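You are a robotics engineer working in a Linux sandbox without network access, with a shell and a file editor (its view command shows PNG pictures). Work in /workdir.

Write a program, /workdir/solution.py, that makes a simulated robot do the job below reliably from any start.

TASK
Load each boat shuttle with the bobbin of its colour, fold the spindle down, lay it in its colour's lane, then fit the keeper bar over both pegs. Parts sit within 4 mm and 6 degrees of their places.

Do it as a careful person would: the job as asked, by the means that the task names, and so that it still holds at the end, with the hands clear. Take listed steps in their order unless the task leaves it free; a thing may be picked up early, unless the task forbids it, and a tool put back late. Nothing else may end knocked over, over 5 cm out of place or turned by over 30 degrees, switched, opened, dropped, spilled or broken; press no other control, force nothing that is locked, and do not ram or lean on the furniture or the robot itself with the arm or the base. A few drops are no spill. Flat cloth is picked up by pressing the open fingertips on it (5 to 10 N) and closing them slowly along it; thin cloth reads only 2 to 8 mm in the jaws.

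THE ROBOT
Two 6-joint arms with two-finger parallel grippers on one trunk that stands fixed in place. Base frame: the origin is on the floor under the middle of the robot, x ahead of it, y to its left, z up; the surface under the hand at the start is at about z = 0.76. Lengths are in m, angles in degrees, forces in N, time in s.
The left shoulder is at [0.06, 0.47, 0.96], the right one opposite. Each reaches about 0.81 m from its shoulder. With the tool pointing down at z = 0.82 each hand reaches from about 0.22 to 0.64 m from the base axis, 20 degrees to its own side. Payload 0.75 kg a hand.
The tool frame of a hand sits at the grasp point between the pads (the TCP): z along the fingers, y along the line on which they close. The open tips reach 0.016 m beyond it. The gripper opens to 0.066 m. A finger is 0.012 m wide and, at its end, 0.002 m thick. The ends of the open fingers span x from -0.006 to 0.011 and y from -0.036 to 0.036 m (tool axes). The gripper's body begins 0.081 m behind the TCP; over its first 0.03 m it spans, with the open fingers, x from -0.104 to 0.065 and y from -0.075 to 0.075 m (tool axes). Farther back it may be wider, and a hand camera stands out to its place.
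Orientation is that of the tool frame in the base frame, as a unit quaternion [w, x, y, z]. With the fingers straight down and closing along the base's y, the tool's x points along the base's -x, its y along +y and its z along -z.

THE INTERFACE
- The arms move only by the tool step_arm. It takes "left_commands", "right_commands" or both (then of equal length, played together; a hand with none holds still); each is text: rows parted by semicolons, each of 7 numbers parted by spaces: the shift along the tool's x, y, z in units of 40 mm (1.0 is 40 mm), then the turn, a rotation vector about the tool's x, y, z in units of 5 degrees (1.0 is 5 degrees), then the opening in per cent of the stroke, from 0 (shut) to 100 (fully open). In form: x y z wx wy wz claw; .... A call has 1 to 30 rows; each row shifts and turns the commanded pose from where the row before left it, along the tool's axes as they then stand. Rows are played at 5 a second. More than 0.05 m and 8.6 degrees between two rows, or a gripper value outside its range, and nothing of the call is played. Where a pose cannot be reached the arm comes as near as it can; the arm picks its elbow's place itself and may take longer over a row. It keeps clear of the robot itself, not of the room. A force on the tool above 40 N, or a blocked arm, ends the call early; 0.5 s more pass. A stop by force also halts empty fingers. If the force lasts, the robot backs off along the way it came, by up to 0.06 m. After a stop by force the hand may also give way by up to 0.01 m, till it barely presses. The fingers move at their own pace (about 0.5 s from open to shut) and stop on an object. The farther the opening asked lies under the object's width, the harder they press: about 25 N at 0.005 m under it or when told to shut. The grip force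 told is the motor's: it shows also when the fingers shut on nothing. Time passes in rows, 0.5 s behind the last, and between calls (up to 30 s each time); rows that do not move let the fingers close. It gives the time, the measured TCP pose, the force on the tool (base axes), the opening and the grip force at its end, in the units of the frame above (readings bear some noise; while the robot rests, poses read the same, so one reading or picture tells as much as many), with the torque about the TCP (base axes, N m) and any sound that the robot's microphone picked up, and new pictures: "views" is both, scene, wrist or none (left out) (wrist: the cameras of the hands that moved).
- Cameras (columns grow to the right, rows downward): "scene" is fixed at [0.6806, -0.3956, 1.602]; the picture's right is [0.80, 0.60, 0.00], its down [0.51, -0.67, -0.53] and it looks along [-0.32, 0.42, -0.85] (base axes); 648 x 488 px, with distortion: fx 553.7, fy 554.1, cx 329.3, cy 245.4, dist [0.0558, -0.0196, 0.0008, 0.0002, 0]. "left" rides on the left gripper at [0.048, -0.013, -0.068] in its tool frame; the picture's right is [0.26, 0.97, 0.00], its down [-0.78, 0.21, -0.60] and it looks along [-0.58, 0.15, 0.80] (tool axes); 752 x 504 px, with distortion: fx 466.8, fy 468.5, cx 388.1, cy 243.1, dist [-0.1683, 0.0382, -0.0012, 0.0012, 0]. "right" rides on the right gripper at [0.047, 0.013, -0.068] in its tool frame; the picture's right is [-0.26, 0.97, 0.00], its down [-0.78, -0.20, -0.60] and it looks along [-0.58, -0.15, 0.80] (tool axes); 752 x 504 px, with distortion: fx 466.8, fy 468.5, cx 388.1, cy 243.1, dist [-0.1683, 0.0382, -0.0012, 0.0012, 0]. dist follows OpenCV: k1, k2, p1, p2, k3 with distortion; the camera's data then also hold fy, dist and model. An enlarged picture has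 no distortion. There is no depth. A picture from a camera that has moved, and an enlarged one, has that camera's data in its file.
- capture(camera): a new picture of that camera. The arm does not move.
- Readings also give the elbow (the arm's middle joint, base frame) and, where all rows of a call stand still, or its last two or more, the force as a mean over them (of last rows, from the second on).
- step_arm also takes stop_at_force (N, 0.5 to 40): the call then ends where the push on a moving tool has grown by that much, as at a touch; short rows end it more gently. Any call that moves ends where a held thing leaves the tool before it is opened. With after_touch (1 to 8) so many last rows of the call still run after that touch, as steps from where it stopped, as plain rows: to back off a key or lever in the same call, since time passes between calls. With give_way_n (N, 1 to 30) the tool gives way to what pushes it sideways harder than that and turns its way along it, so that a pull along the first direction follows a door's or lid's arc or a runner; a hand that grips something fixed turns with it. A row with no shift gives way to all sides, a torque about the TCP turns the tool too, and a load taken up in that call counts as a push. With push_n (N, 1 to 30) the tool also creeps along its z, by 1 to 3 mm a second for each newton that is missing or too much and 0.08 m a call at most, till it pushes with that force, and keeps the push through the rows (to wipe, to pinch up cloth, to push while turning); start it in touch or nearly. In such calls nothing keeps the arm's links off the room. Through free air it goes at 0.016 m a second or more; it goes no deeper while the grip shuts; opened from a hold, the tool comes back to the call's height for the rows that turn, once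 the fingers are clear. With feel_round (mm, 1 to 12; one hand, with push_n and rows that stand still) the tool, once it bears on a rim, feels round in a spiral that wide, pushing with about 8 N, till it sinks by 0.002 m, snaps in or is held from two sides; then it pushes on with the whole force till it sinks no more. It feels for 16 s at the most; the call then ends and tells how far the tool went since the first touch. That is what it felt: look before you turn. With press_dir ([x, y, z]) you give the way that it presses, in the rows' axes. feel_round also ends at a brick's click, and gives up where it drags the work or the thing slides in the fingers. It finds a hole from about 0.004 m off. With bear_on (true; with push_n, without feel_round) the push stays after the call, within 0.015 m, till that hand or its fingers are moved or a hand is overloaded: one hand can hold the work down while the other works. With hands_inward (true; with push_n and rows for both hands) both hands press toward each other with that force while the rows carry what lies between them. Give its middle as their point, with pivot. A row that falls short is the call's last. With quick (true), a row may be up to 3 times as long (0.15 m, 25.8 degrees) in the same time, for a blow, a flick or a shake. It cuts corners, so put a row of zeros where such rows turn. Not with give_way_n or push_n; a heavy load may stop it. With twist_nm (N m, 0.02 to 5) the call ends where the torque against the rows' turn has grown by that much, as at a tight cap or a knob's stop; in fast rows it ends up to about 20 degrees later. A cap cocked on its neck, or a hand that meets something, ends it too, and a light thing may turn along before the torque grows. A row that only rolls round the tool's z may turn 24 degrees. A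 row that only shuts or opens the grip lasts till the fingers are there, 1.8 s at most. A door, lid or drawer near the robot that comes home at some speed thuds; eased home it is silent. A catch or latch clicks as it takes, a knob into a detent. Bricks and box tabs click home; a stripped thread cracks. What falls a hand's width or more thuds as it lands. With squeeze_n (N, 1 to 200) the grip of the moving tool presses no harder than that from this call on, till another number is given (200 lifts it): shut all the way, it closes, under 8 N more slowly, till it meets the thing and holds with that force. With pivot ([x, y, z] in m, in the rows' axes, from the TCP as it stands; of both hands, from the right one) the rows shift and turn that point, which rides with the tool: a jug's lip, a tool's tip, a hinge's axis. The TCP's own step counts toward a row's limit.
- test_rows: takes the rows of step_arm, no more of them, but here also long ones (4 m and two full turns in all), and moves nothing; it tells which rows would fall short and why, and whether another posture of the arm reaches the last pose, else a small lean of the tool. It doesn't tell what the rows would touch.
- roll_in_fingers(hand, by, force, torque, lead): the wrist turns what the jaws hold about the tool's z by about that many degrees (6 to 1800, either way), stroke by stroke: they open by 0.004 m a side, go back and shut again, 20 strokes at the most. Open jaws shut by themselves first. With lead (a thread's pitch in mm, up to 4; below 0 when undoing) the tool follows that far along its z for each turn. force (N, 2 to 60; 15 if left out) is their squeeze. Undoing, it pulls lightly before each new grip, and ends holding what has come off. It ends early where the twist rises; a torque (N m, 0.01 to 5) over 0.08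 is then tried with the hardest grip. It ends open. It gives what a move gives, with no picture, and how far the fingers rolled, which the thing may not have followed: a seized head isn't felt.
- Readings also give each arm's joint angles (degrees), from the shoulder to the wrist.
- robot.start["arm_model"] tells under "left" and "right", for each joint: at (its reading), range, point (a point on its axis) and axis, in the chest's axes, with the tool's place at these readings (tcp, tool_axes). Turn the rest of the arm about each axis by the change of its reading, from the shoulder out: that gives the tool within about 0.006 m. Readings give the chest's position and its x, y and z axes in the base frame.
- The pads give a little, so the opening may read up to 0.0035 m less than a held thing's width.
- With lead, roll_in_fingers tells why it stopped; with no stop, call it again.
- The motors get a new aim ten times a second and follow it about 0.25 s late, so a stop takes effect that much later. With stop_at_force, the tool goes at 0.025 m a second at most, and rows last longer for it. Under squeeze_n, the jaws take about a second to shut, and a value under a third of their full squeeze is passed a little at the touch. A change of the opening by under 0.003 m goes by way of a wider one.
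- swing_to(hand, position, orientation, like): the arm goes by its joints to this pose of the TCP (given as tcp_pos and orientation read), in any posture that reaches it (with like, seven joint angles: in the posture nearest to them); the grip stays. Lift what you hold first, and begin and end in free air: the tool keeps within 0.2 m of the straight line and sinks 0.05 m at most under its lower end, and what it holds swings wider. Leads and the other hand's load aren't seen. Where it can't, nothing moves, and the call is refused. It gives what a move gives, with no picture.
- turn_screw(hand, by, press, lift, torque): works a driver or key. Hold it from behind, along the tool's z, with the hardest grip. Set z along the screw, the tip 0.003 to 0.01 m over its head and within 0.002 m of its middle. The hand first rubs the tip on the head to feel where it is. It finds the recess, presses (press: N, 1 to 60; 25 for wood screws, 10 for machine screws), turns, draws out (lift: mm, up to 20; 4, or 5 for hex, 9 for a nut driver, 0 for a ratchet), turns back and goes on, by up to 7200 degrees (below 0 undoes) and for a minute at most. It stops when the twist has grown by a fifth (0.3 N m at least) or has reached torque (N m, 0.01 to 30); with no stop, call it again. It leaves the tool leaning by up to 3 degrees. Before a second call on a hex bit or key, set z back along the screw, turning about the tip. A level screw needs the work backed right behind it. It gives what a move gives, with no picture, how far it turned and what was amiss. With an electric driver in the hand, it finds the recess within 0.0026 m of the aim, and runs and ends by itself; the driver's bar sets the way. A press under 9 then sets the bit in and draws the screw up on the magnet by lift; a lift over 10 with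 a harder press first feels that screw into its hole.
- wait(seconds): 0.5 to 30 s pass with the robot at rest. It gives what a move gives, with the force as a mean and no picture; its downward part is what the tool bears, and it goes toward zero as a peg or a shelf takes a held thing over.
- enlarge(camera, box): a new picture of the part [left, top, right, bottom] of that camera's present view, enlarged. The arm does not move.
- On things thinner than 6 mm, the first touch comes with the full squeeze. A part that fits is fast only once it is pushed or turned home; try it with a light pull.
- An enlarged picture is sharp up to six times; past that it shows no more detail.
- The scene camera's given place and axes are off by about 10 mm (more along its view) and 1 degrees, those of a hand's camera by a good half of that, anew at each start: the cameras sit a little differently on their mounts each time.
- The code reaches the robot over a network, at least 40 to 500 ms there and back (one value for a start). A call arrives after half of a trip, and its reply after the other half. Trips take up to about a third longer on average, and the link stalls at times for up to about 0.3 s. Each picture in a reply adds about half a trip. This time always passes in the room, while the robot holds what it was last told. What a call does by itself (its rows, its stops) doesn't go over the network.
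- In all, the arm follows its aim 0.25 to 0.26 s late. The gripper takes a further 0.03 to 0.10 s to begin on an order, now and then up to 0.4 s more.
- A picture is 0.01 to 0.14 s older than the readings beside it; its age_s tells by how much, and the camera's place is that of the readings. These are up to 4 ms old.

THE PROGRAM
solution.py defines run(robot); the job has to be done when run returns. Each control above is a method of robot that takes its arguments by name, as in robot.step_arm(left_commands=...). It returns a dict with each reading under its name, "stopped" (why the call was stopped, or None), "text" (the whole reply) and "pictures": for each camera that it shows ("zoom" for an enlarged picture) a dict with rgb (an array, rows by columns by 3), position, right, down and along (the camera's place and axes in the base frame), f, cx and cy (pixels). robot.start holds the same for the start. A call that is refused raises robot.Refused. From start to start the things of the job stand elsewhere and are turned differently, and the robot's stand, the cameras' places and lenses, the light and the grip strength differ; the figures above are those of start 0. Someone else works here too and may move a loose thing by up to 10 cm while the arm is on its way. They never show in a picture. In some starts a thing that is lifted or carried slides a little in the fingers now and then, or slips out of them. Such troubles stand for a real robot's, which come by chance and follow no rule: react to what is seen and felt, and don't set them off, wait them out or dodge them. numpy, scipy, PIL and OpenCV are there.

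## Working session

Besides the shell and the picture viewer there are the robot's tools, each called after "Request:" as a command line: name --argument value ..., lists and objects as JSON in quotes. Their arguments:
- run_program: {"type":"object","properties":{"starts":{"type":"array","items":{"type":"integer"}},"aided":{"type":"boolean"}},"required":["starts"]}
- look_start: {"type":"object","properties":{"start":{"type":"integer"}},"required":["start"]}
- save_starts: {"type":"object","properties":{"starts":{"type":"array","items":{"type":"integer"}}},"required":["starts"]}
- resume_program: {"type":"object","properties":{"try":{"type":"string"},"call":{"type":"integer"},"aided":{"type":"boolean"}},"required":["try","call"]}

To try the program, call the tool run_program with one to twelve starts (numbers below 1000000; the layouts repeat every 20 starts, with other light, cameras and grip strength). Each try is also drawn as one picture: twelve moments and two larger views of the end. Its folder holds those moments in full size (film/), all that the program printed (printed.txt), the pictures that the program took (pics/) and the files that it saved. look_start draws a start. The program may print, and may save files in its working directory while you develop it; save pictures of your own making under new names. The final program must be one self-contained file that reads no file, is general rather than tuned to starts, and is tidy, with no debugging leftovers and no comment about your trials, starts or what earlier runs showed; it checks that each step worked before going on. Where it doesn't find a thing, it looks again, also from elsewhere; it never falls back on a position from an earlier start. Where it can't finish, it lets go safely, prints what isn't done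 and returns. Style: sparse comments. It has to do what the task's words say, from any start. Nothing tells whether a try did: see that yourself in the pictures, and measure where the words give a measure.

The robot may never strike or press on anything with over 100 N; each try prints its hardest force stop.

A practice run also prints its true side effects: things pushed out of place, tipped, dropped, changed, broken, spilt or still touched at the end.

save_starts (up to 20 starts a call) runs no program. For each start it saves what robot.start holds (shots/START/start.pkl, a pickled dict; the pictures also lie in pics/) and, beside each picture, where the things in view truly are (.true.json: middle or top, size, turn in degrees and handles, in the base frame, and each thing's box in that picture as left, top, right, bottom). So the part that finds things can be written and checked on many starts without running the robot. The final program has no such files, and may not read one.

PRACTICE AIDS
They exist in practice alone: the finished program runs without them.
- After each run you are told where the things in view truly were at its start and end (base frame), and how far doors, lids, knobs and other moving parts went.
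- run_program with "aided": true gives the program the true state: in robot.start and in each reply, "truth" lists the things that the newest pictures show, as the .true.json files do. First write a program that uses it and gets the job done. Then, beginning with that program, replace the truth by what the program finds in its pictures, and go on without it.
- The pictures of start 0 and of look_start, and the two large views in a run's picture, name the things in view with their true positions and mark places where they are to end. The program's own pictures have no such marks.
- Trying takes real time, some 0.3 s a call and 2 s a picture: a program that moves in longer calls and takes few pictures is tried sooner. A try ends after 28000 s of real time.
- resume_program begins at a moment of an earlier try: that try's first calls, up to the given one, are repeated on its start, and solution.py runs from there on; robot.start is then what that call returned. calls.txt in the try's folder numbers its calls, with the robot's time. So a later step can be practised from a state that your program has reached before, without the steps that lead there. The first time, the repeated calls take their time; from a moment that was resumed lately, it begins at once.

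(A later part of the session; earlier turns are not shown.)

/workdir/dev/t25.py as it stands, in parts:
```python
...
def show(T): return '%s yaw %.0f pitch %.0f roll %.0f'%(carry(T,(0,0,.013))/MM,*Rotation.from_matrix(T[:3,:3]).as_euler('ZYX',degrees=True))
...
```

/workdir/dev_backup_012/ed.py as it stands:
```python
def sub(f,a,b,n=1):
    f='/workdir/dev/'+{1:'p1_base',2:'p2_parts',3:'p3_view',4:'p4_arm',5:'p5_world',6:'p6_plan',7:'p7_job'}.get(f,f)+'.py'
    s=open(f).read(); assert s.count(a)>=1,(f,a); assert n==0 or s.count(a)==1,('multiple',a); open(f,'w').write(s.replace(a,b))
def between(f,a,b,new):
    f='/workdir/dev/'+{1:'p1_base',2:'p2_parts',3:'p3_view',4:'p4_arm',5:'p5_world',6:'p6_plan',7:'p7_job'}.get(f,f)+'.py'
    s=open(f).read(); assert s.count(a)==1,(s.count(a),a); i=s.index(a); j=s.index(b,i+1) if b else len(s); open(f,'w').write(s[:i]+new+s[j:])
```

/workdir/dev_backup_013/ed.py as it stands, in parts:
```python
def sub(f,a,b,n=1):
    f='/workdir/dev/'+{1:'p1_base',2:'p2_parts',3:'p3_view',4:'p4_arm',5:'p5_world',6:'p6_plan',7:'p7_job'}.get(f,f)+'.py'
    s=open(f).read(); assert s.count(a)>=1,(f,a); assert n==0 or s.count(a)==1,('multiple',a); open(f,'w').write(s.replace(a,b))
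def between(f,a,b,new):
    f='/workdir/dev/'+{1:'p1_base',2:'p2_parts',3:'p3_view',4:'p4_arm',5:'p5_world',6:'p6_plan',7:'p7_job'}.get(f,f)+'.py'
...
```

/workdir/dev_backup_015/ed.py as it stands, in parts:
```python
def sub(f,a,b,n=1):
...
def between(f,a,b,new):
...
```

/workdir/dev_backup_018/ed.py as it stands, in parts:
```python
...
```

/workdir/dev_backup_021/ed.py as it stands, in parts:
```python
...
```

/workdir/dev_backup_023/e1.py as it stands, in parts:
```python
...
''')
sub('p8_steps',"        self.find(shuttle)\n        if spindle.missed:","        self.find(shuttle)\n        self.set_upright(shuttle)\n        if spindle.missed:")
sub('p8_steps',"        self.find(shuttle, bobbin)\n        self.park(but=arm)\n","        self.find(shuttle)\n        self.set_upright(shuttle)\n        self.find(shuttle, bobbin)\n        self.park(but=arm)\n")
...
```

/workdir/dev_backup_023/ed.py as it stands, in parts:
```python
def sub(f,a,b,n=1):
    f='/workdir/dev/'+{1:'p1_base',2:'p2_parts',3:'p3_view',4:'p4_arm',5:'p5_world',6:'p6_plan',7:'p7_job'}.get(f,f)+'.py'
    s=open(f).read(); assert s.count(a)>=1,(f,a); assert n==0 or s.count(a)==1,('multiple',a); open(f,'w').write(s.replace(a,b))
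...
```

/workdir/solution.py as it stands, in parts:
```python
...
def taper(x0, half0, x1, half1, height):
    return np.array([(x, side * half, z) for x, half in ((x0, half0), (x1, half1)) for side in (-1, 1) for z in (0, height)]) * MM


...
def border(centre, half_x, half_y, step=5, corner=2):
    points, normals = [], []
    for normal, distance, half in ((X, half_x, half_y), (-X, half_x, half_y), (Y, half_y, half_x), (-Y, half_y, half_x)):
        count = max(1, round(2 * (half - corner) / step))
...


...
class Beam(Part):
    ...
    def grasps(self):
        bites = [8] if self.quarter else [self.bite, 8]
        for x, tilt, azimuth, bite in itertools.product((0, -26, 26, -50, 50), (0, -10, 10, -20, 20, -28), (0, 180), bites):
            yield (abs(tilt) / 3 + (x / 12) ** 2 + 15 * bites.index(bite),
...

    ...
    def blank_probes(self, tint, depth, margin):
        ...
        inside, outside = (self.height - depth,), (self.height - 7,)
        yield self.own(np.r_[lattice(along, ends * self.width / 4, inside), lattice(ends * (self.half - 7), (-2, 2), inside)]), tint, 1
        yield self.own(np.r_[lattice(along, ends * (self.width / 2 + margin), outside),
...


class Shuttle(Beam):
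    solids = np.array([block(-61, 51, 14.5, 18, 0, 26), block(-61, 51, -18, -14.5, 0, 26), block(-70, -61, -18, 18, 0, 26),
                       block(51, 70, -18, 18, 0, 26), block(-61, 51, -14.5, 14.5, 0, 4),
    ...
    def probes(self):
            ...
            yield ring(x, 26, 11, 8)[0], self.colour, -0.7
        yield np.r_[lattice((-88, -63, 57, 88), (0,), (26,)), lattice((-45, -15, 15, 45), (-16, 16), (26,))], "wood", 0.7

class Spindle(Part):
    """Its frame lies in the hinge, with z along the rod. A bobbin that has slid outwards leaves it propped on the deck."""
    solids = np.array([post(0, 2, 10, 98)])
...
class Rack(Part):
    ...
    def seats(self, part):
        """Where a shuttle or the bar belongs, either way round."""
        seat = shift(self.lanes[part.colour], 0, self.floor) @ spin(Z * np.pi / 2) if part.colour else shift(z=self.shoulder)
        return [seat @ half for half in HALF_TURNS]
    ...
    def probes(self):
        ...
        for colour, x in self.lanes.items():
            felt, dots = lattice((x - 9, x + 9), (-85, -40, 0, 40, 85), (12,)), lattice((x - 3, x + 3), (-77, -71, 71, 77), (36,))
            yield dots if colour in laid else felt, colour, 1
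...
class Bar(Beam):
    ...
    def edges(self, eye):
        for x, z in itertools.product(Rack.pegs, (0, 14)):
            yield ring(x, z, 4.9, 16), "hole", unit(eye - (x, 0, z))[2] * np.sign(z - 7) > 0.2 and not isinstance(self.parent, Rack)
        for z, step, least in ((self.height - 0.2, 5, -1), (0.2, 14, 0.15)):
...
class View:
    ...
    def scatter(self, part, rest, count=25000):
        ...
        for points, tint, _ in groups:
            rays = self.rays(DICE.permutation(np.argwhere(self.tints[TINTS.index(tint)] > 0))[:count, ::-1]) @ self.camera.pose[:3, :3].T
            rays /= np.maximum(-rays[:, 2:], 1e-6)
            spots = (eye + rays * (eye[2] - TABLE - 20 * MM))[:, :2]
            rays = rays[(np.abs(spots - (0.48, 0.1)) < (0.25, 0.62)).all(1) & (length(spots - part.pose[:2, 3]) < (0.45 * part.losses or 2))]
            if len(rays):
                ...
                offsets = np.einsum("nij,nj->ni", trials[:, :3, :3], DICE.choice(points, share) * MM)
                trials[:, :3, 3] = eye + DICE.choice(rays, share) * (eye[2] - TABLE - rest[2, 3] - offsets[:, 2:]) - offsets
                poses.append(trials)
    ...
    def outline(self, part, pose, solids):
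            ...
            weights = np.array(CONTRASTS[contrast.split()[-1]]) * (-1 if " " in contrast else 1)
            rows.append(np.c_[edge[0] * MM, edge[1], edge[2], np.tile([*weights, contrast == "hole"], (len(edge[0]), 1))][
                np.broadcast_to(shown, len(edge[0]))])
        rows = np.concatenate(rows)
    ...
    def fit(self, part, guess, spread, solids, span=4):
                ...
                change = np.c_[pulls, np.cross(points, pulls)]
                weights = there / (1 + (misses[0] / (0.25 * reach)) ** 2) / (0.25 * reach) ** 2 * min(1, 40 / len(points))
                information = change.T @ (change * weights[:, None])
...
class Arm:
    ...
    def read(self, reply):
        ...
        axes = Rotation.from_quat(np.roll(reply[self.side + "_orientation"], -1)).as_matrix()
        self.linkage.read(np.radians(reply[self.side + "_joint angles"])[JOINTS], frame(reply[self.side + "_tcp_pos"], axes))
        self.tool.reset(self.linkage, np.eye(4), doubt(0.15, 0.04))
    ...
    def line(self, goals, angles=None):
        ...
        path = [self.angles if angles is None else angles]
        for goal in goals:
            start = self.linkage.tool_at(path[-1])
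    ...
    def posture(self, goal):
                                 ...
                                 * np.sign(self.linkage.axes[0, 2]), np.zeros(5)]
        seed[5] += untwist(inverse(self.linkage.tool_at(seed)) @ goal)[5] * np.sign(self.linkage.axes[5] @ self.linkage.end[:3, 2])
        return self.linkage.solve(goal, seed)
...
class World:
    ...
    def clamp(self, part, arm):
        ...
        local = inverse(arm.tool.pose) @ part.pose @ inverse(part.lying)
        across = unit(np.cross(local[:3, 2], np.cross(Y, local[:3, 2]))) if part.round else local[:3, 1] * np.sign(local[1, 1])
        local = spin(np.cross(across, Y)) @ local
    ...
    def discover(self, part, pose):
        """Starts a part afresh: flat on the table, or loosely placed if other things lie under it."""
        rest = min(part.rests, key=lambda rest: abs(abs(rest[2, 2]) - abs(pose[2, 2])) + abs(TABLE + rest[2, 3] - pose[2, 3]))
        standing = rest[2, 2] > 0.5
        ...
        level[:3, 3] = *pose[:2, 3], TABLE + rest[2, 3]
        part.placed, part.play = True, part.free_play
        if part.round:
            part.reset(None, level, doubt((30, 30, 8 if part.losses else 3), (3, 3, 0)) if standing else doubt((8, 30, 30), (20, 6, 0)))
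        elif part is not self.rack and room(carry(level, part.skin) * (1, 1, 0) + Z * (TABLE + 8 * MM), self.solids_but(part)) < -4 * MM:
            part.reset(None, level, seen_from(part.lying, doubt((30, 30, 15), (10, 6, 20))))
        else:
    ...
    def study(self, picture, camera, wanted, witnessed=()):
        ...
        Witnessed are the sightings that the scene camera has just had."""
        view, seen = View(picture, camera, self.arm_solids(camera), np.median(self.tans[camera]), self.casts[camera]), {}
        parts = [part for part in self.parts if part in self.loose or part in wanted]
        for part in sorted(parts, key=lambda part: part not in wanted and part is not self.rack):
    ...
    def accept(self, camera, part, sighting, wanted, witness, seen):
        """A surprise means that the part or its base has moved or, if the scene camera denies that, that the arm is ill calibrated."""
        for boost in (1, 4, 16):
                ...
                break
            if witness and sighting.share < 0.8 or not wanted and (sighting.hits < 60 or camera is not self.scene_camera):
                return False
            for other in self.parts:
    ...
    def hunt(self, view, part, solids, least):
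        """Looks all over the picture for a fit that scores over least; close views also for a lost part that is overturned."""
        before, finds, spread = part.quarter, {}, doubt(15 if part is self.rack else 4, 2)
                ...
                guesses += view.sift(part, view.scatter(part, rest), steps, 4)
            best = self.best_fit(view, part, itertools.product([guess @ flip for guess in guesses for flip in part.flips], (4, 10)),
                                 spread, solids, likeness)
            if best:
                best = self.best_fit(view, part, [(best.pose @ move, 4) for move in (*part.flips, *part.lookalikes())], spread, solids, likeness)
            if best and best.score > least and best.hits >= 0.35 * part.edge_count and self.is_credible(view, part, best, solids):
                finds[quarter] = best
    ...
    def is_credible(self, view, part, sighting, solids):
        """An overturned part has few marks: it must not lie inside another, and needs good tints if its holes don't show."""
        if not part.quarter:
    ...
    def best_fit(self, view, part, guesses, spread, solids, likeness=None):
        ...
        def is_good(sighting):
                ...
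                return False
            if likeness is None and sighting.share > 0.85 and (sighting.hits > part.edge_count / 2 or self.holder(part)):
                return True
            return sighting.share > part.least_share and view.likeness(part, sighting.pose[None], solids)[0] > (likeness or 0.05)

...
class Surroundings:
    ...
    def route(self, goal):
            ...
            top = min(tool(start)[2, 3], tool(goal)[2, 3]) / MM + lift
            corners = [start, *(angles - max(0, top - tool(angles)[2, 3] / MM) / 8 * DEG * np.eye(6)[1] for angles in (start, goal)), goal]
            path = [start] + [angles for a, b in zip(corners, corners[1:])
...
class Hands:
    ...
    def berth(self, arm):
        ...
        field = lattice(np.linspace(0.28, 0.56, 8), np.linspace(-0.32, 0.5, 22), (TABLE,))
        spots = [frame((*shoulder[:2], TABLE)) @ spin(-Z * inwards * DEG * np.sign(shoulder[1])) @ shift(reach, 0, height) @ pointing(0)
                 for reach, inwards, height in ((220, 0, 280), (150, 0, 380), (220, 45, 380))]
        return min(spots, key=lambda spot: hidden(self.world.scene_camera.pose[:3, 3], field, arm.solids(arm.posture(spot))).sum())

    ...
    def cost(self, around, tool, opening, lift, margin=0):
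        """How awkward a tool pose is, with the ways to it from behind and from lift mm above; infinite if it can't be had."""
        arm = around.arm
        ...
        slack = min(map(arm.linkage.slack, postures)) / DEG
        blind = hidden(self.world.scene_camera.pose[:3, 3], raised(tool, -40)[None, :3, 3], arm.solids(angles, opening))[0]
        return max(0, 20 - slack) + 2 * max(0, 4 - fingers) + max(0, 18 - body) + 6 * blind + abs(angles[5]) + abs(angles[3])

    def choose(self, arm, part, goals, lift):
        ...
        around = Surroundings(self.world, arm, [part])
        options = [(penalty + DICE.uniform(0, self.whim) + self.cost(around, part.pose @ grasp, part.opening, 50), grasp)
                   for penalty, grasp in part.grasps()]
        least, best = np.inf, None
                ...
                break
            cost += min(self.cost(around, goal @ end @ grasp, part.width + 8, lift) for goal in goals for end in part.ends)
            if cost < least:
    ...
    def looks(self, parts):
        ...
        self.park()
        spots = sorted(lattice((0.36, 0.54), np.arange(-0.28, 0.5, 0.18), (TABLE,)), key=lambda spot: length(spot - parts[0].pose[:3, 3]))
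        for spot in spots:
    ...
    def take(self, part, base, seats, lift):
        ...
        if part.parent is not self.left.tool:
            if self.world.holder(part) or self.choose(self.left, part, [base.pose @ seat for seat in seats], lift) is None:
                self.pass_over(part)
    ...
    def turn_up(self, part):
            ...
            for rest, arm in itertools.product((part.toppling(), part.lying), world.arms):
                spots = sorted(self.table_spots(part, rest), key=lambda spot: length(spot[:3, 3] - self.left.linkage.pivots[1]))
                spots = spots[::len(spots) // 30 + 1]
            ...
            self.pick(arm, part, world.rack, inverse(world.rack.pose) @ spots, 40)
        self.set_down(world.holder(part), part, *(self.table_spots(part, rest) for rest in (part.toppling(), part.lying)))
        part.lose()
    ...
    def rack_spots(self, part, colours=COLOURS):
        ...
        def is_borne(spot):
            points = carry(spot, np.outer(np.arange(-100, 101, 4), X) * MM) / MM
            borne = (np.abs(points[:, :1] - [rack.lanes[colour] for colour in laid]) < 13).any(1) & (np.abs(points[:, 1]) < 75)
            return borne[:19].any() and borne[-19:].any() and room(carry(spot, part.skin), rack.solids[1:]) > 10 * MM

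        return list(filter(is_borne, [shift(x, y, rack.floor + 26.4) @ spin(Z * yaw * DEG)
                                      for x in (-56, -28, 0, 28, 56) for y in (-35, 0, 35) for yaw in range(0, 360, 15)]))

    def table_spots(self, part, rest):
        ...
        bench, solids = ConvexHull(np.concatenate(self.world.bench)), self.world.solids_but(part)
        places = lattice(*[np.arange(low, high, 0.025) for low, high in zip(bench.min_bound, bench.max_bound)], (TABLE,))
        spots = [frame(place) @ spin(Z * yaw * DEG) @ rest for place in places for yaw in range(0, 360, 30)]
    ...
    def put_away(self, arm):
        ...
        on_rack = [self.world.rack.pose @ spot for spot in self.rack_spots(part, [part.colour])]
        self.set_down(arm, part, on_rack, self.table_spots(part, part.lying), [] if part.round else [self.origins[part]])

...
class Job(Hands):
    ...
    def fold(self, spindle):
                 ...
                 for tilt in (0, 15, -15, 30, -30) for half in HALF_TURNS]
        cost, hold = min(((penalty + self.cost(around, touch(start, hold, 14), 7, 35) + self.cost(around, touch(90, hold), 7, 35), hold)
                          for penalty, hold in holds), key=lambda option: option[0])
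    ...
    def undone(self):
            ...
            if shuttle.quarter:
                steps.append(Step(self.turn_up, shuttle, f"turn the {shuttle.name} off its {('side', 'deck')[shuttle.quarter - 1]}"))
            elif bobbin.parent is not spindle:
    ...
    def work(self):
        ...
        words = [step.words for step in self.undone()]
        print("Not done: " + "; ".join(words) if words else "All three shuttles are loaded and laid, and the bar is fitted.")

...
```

```bash
cd /workdir; cp solution.py /tmp/before.py; cp -r dev /tmp/dev_backup; cd dev; python3 - <<'E'
from ed import sub
def wrap(f, line_part, token):
    """break before token, indenting to the innermost open bracket"""
    import ed
    path='/workdir/dev/'+{1:'p1_base',2:'p2_parts',3:'p3_view',4:'p4_arm',5:'p5_world',6:'p6_plan',7:'p7_job'}.get(f,f)+'.py'
    L=open(path).read().split('\n')
    idx=[i for i,l in enumerate(L) if line_part in l and len(l)>120]
    assert len(idx)==1,(line_part,idx)
    l=L[idx[0]]; assert l.count(token)==1,(token,l)
    k=l.index(token); st=[]
    for j,c in enumerate(l[:k]):
        if c in '([{': st.append(j)
        elif c in ')]}' and st: st.pop()
    col=st[-1]+1 if st else len(l)-len(l.lstrip())
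    L[idx[0]]=l[:k].rstrip()+'\n'+' '*col+l[k:]
    open(path,'w').write('\n'.join(L))
wrap(1,'return np.array([(x, side * half, z)','for side in')
wrap(2,'for normal, distance, half in','(Y, half_y, half_x), (-Y')
wrap(2,'for x, tilt, azimuth, bite in','(0, 180), bites')
wrap(2,'yield self.own(np.r_[lattice(along, ends * self.width / 4','lattice(ends * (self.half - 7)')
wrap(2,'solids = np.array([block(-61, 51, 14.5','block(-70, -61')
wrap(2,'yield np.r_[lattice((-88','lattice((-45')
sub(2,'''"""Its frame lies in the hinge, with z along the rod. A bobbin that has slid outwards leaves it propped on the deck."""''',
 '''"""Its frame lies in the hinge, with z along the rod. A bobbin that has slid outwards props it on the deck."""''')
sub(2,'''        seat = shift(self.lanes[part.colour], 0, self.floor) @ spin(Z * np.pi / 2) if part.colour else shift(z=self.shoulder)''',
'''        seat = (shift(self.lanes[part.colour], 0, self.floor) @ spin(Z * np.pi / 2) if part.colour
                else shift(z=self.shoulder))''')
sub(2,'''            felt, dots = lattice((x - 9, x + 9), (-85, -40, 0, 40, 85), (12,)), lattice((x - 3, x + 3), (-77, -71, 71, 77), (36,))''',
'''            felt = lattice((x - 9, x + 9), (-85, -40, 0, 40, 85), (12,))
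            dots = lattice((x - 3, x + 3), (-77, -71, 71, 77), (36,))''')
sub(2,'''            yield ring(x, z, 4.9, 16), "hole", unit(eye - (x, 0, z))[2] * np.sign(z - 7) > 0.2 and not isinstance(self.parent, Rack)''',
'''            faces_eye = unit(eye - (x, 0, z))[2] * np.sign(z - 7) > 0.2
            yield ring(x, z, 4.9, 16), "hole", faces_eye and not isinstance(self.parent, Rack)''')
sub(3,'''            rays = self.rays(DICE.permutation(np.argwhere(self.tints[TINTS.index(tint)] > 0))[:count, ::-1]) @ self.camera.pose[:3, :3].T''',
'''            pixels = DICE.permutation(np.argwhere(self.tints[TINTS.index(tint)] > 0))[:count, ::-1]
            rays = self.rays(pixels) @ self.camera.pose[:3, :3].T''')
sub(3,'''            rays = rays[(np.abs(spots - (0.48, 0.1)) < (0.25, 0.62)).all(1) & (length(spots - part.pose[:2, 3]) < (0.45 * part.losses or 2))]''',
'''            on_table = (np.abs(spots - (0.48, 0.1)) < (0.25, 0.62)).all(1)
            rays = rays[on_table & (length(spots - part.pose[:2, 3]) < (0.45 * part.losses or 2))]''')
sub(3,'''                trials[:, :3, 3] = eye + DICE.choice(rays, share) * (eye[2] - TABLE - rest[2, 3] - offsets[:, 2:]) - offsets''',
'''                drops = eye[2] - TABLE - rest[2, 3] - offsets[:, 2:]
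                trials[:, :3, 3] = eye + DICE.choice(rays, share) * drops - offsets''')
sub(3,'''            rows.append(np.c_[edge[0] * MM, edge[1], edge[2], np.tile([*weights, contrast == "hole"], (len(edge[0]), 1))][
                np.broadcast_to(shown, len(edge[0]))])''',
'''            marks = np.tile([*weights, contrast == "hole"], (len(edge[0]), 1))
            rows.append(np.c_[edge[0] * MM, edge[1], edge[2], marks][np.broadcast_to(shown, len(edge[0]))])''')
sub(3,'''                weights = there / (1 + (misses[0] / (0.25 * reach)) ** 2) / (0.25 * reach) ** 2 * min(1, 40 / len(points))''',
'''                weights = there / ((0.25 * reach) ** 2 + misses[0] ** 2) * min(1, 40 / len(points))''')
wrap(4,'self.linkage.read(np.radians(reply','frame(reply[')
sub(4,'''        seed[5] += untwist(inverse(self.linkage.tool_at(seed)) @ goal)[5] * np.sign(self.linkage.axes[5] @ self.linkage.end[:3, 2])''',
'''        roll = untwist(inverse(self.linkage.tool_at(seed)) @ goal)[5]
        seed[5] += roll * np.sign(self.linkage.axes[5] @ self.linkage.end[:3, 2])''')
sub(5,'''        across = unit(np.cross(local[:3, 2], np.cross(Y, local[:3, 2]))) if part.round else local[:3, 1] * np.sign(local[1, 1])''',
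'''        across = (unit(np.cross(local[:3, 2], np.cross(Y, local[:3, 2]))) if part.round
                  else local[:3, 1] * np.sign(local[1, 1]))''')
wrap(5,'rest = min(part.rests, key=lambda','key=lambda')
sub(5,'''            part.reset(None, level, doubt((30, 30, 8 if part.losses else 3), (3, 3, 0)) if standing else doubt((8, 30, 30), (20, 6, 0)))
        elif part is not self.rack and room(carry(level, part.skin) * (1, 1, 0) + Z * (TABLE + 8 * MM), self.solids_but(part)) < -4 * MM:''',
'''            part.reset(None, level, doubt((30, 30, 8 if part.losses else 3), (3, 3, 0)) if standing
                       else doubt((8, 30, 30), (20, 6, 0)))
        elif part is not self.rack and room(footprint, self.solids_but(part)) < -4 * MM:''')
sub(5,'''        part.placed, part.play = True, part.free_play
''','''        footprint = carry(level, part.skin) * (1, 1, 0) + Z * (TABLE + 8 * MM)
        part.placed, part.play = True, part.free_play
''')
sub(5,'''        view, seen = View(picture, camera, self.arm_solids(camera), np.median(self.tans[camera]), self.casts[camera]), {}
        parts = [part for part in self.parts if part in self.loose or part in wanted]''',
'''        view = View(picture, camera, self.arm_solids(camera), np.median(self.tans[camera]), self.casts[camera])
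        parts, seen = [part for part in self.parts if part in self.loose or part in wanted], {}''')
sub(5,'''"""A surprise means that the part or its base has moved or, if the scene camera denies that, that the arm is ill calibrated."""''',
'''"""A surprise means that the part or its base moved or, if the scene camera denies it, that the arm is off."""''')
sub(5,'''            if witness and sighting.share < 0.8 or not wanted and (sighting.hits < 60 or camera is not self.scene_camera):
                return False''','''            if witness and sighting.share < 0.8:
                return False
            if not wanted and (sighting.hits < 60 or camera is not self.scene_camera):
                return False''')
sub(5,'''"""Looks all over the picture for a fit that scores over least; close views also for a lost part that is overturned."""''',
'''"""Looks all over the picture for a fit that scores over least; close views also for overturned parts."""''')
sub(5,'''            best = self.best_fit(view, part, itertools.product([guess @ flip for guess in guesses for flip in part.flips], (4, 10)),
                                 spread, solids, likeness)
            if best:
                best = self.best_fit(view, part, [(best.pose @ move, 4) for move in (*part.flips, *part.lookalikes())], spread, solids, likeness)
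            if best and best.score > least and best.hits >= 0.35 * part.edge_count and self.is_credible(view, part, best, solids):''',
'''            guesses = [(guess @ flip, span) for guess in guesses for flip in part.flips for span in (4, 10)]
            best = self.best_fit(view, part, guesses, spread, solids, likeness)
            if best:
                guesses = [(best.pose @ move, 4) for move in (*part.flips, *part.lookalikes())]
                best = self.best_fit(view, part, guesses, spread, solids, likeness)
            if (best and best.score > least and best.hits >= 0.35 * part.edge_count
                    and self.is_credible(view, part, best, solids)):''')
sub(5,'''"""An overturned part has few marks: it must not lie inside another, and needs good tints if its holes don't show."""''',
'''"""An overturned part has few marks: it must lie clear of others and show its holes or good tints."""''')
sub(5,'''            if likeness is None and sighting.share > 0.85 and (sighting.hits > part.edge_count / 2 or self.holder(part)):
                return True
            return sighting.share > part.least_share and view.likeness(part, sighting.pose[None], solids)[0] > (likeness or 0.05)''',
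'''            well_seen = sighting.hits > part.edge_count / 2 or self.holder(part)
            if likeness is None and sighting.share > 0.85 and well_seen:
                return True
            return (sighting.share > part.least_share
                    and view.likeness(part, sighting.pose[None], solids)[0] > (likeness or 0.05))''')
wrap(6,'corners = [start, *(angles','for angles in (start, goal)), goal')
wrap(7,'spots = [frame((*shoulder','@ shift(reach')
sub(7,'''        return min(spots, key=lambda spot: hidden(self.world.scene_camera.pose[:3, 3], field, arm.solids(arm.posture(spot))).sum())''',
'''        eye = self.world.scene_camera.pose[:3, 3]
        return min(spots, key=lambda spot: hidden(eye, field, arm.solids(arm.posture(spot))).sum())''')
sub(7,'''"""How awkward a tool pose is, with the ways to it from behind and from lift mm above; infinite if it can't be had."""''',
'''"""How awkward a tool pose is, with the ways in from behind and from lift mm above; infinite if impossible."""''')
wrap(7,'blind = hidden(','arm.solids(angles, opening))[0]')
sub(7,'''        return max(0, 20 - slack) + 2 * max(0, 4 - fingers) + max(0, 18 - body) + 6 * blind + abs(angles[5]) + abs(angles[3])''',
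'''        return (max(0, 20 - slack) + 2 * max(0, 4 - fingers) + max(0, 18 - body) + 6 * blind
                + abs(angles[5]) + abs(angles[3]))''')
sub(7,'''        options = [(penalty + DICE.uniform(0, self.whim) + self.cost(around, part.pose @ grasp, part.opening, 50), grasp)
                   for penalty, grasp in part.grasps()]''',
'''        options = [(penalty + DICE.uniform(0, self.whim) + self.cost(around, part.pose @ grasp, part.opening, 50),
                    grasp) for penalty, grasp in part.grasps()]''')
wrap(7,'cost += min(self.cost(around, goal @ end','for goal in goals')
wrap(7,'spots = sorted(lattice((0.36','key=lambda')
sub(7,'''            if self.world.holder(part) or self.choose(self.left, part, [base.pose @ seat for seat in seats], lift) is None:''',
'''            goals = [base.pose @ seat for seat in seats]
            if self.world.holder(part) or self.choose(self.left, part, goals, lift) is None:''')
wrap(7,'spots = sorted(self.table_spots(part, rest)','key=lambda')
wrap(7,'self.set_down(world.holder(part), part, *(','*(self.table_spots')
sub(7,'''            borne = (np.abs(points[:, :1] - [rack.lanes[colour] for colour in laid]) < 13).any(1) & (np.abs(points[:, 1]) < 75)''',
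'''            borne = (np.abs(points[:, :1] - [rack.lanes[colour] for colour in laid]) < 13).any(1)
            borne &= np.abs(points[:, 1]) < 75''')
wrap(7,'for x in (-56, -28, 0, 28, 56)','for yaw in')
sub(7,'''        places = lattice(*[np.arange(low, high, 0.025) for low, high in zip(bench.min_bound, bench.max_bound)], (TABLE,))''',
'''        places = lattice(*[np.arange(*ends, 0.025) for ends in zip(bench.min_bound, bench.max_bound)], (TABLE,))''')
sub(7,'''        self.set_down(arm, part, on_rack, self.table_spots(part, part.lying), [] if part.round else [self.origins[part]])''',
'''        at_origin = [] if part.round else [self.origins[part]]
        self.set_down(arm, part, on_rack, self.table_spots(part, part.lying), at_origin)''')
wrap('p8_steps','cost, hold = min(((penalty','+ self.cost(around, touch(90')
sub('p8_steps','''                steps.append(Step(self.turn_up, shuttle, f"turn the {shuttle.name} off its {('side', 'deck')[shuttle.quarter - 1]}"))''',
'''                face = ("side", "deck")[shuttle.quarter - 1]
                steps.append(Step(self.turn_up, shuttle, f"turn the {shuttle.name} off its {face}"))''')
sub('p8_steps','''        print("Not done: " + "; ".join(words) if words else "All three shuttles are loaded and laid, and the bar is fitted.")''',
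'''        print("Not done: " + "; ".join(words) if words else "The shuttles are loaded and laid, and the bar is fitted.")''')
E
cd /workdir; ./mk.sh final; awk 'length>120{print FNR": "length": "$0}' solution.py; python3 - <<'E'
import ast,difflib
a=ast.unparse(ast.parse(open('/tmp/before.py').read())).splitlines(); b=ast.unparse(ast.parse(open('/workdir/solution.py').read())).splitlines()
for l in difflib.unified_diff(a,b,lineterm='',n=0):
    if not l.startswith('@@'): print(l[:200])
E
```

```text
1926 solution.py
--- 
+++ 
-    """Its frame lies in the hinge, with z along the rod. A bobbin that has slid outwards leaves it propped on the deck."""
+    """Its frame lies in the hinge, with z along the rod. A bobbin that has slid outwards props it on the deck."""
-            felt, dots = (lattice((x - 9, x + 9), (-85, -40, 0, 40, 85), (12,)), lattice((x - 3, x + 3), (-77, -71, 71, 77), (36,)))
+            felt = lattice((x - 9, x + 9), (-85, -40, 0, 40, 85), (12,))
+            dots = lattice((x - 3, x + 3), (-77, -71, 71, 77), (36,))
-            yield (ring(x, z, 4.9, 16), 'hole', unit(eye - (x, 0, z))[2] * np.sign(z - 7) > 0.2 and (not isinstance(self.parent, Rack)))
+            faces_eye = unit(eye - (x, 0, z))[2] * np.sign(z - 7) > 0.2
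+            yield (ring(x, z, 4.9, 16), 'hole', faces_eye and (not isinstance(self.parent, Rack)))
-            rays = self.rays(DICE.permutation(np.argwhere(self.tints[TINTS.index(tint)] > 0))[:count, ::-1]) @ self.camera.pose[:3, :3].T
+            pixels = DICE.permutation(np.argwhere(self.tints[TINTS.index(tint)] > 0))[:count, ::-1]
+            rays = self.rays(pixels) @ self.camera.pose[:3, :3].T
-            rays = rays[(np.abs(spots - (0.48, 0.1)) < (0.25, 0.62)).all(1) & (length(spots - part.pose[:2, 3]) < (0.45 * part.losses or 2))]
+            on_table = (np.abs(spots - (0.48, 0.1)) < (0.25, 0.62)).all(1)
+            rays = rays[on_table & (length(spots - part.pose[:2, 3]) < (0.45 * part.losses or 2))]
-                trials[:, :3, 3] = eye + DICE.choice(rays, share) * (eye[2] - TABLE - rest[2, 3] - offsets[:, 2:]) - offsets
+                drops = eye[2] - TABLE - rest[2, 3] - offsets[:, 2:]
+                trials[:, :3, 3] = eye + DICE.choice(rays, share) * drops - offsets
-            rows.append(np.c_[edge[0] * MM, edge[1], edge[2], np.tile([*weights, contrast == 'hole'], (len(edge[0]), 1))][np.broadcast_to(shown, len(edge[0]))])
+            marks = np.tile([*weights, contrast == 'hole'], (len(edge[0]), 1))
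+            rows.append(np.c_[edge[0] * MM, edge[1], edge[2], marks][np.broadcast_to(shown, len(edge[0]))])
-                weights = there / (1 + (misses[0] / (0.25 * reach)) ** 2) / (0.25 * reach) ** 2 * min(1, 40 / len(points))
+                weights = there / ((0.25 * reach) ** 2 + misses[0] ** 2) * min(1, 40 / len(points))
-        seed[5] += untwist(inverse(self.linkage.tool_at(seed)) @ goal)[5] * np.sign(self.linkage.axes[5] @ self.linkage.end[:3, 2])
+        roll = untwist(inverse(self.linkage.tool_at(seed)) @ goal)[5]
+        seed[5] += roll * np.sign(self.linkage.axes[5] @ self.linkage.end[:3, 2])
+        footprint = carry(level, part.skin) * (1, 1, 0) + Z * (TABLE + 8 * MM)
-        elif part is not self.rack and room(carry(level, part.skin) * (1, 1, 0) + Z * (TABLE + 8 * MM), self.solids_but(part)) < -4 * MM:
+        elif part is not self.rack and room(footprint, self.solids_but(part)) < -4 * MM:
-        view, seen = (View(picture, camera, self.arm_solids(camera), np.median(self.tans[camera]), self.casts[camera]), {})
-        parts = [part for part in self.parts if part in self.loose or part in wanted]
+        view = View(picture, camera, self.arm_solids(camera), np.median(self.tans[camera]), self.casts[camera])
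+        parts, seen = ([part for part in self.parts if part in self.loose or part in wanted], {})
-        """A surprise means that the part or its base has moved or, if the scene camera denies that, that the arm is ill calibrated."""
+        """A surprise means that the part or its base moved or, if the scene camera denies it, that the arm is off."""
-            if witness and sighting.share < 0.8 or (not wanted and (sighting.hits < 60 or camera is not self.scene_camera)):
+            if witness and sighting.share < 0.8:
+                return False
+            if not wanted and (sighting.hits < 60 or camera is not self.scene_camera):
-        """Looks all over the picture for a fit that scores over least; close views also for a lost part that is overturned."""
+        """Looks all over the picture for a fit that scores over least; close views also for overturned parts."""
-            best = self.best_fit(view, part, itertools.product([guess @ flip for guess in guesses for flip in part.flips], (4, 10)), spread, solids, likeness)
+            guesses = [(guess @ flip, span) for guess in guesses for flip in part.flips for span in (4, 10)]
+            best = self.best_fit(view, part, guesses, spread, solids, likeness)
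-                best = self.best_fit(view, part, [(best.pose @ move, 4) for move in (*part.flips, *part.lookalikes())], spread, solids, likeness)
+                guesses = [(best.pose @ move, 4) for move in (*part.flips, *part.lookalikes())]
+                best = self.best_fit(view, part, guesses, spread, solids, likeness)
-        """An overturned part has few marks: it must not lie inside another, and needs good tints if its holes don't show."""
+        """An overturned part has few marks: it must lie clear of others and show its holes or good tints."""
-            if likeness is None and sighting.share > 0.85 and (sighting.hits > part.edge_count / 2 or self.holder(part)):
+            well_seen = sighting.hits > part.edge_count / 2 or self.holder(part)
+            if likeness is None and sighting.share > 0.85 and well_seen:
-        return min(spots, key=lambda spot: hidden(self.world.scene_camera.pose[:3, 3], field, arm.solids(arm.posture(spot))).sum())
+        eye = self.world.scene_camera.pose[:3, 3]
+        return min(spots, key=lambda spot: hidden(eye, field, arm.solids(arm.posture(spot))).sum())
-        """How awkward a tool pose is, with the ways to it from behind and from lift mm above; infinite if it can't be had."""
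+        """How awkward a tool pose is, with the ways in from behind and from lift mm above; infinite if impossible."""
-            if self.world.holder(part) or self.choose(self.left, part, [base.pose @ seat for seat in seats], lift) is None:
+            goals = [base.pose @ seat for seat in seats]
+            if self.world.holder(part) or self.choose(self.left, part, goals, lift) is None:
-            borne = (np.abs(points[:, :1] - [rack.lanes[colour] for colour in laid]) < 13).any(1) & (np.abs(points[:, 1]) < 75)
+            borne = (np.abs(points[:, :1] - [rack.lanes[colour] for colour in laid]) < 13).any(1)
+            borne &= np.abs(points[:, 1]) < 75
-        places = lattice(*[np.arange(low, high, 0.025) for low, high in zip(bench.min_bound, bench.max_bound)], (TABLE,))
+        places = lattice(*[np.arange(*ends, 0.025) for ends in zip(bench.min_bound, bench.max_bound)], (TABLE,))
-        self.set_down(arm, part, on_rack, self.table_spots(part, part.lying), [] if part.round else [self.origins[part]])
+        at_origin = [] if part.round else [self.origins[part]]
+        self.set_down(arm, part, on_rack, self.table_spots(part, part.lying), at_origin)
-                steps.append(Step(self.turn_up, shuttle, f"turn the {shuttle.name} off its {('side', 'deck')[shuttle.quarter - 1]}"))
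+                face = ('side', 'deck')[shuttle.quarter - 1]
+                steps.append(Step(self.turn_up, shuttle, f'turn the {shuttle.name} off its {face}'))
-        print('Not done: ' + '; '.join(words) if words else 'All three shuttles are loaded and laid, and the bar is fitted.')
+        print('Not done: ' + '; '.join(words) if words else 'The shuttles are loaded and laid, and the bar is fitted.')
```

```bash
cd /workdir; cp solution.py final_v1.py
```

```text
(no output)
```

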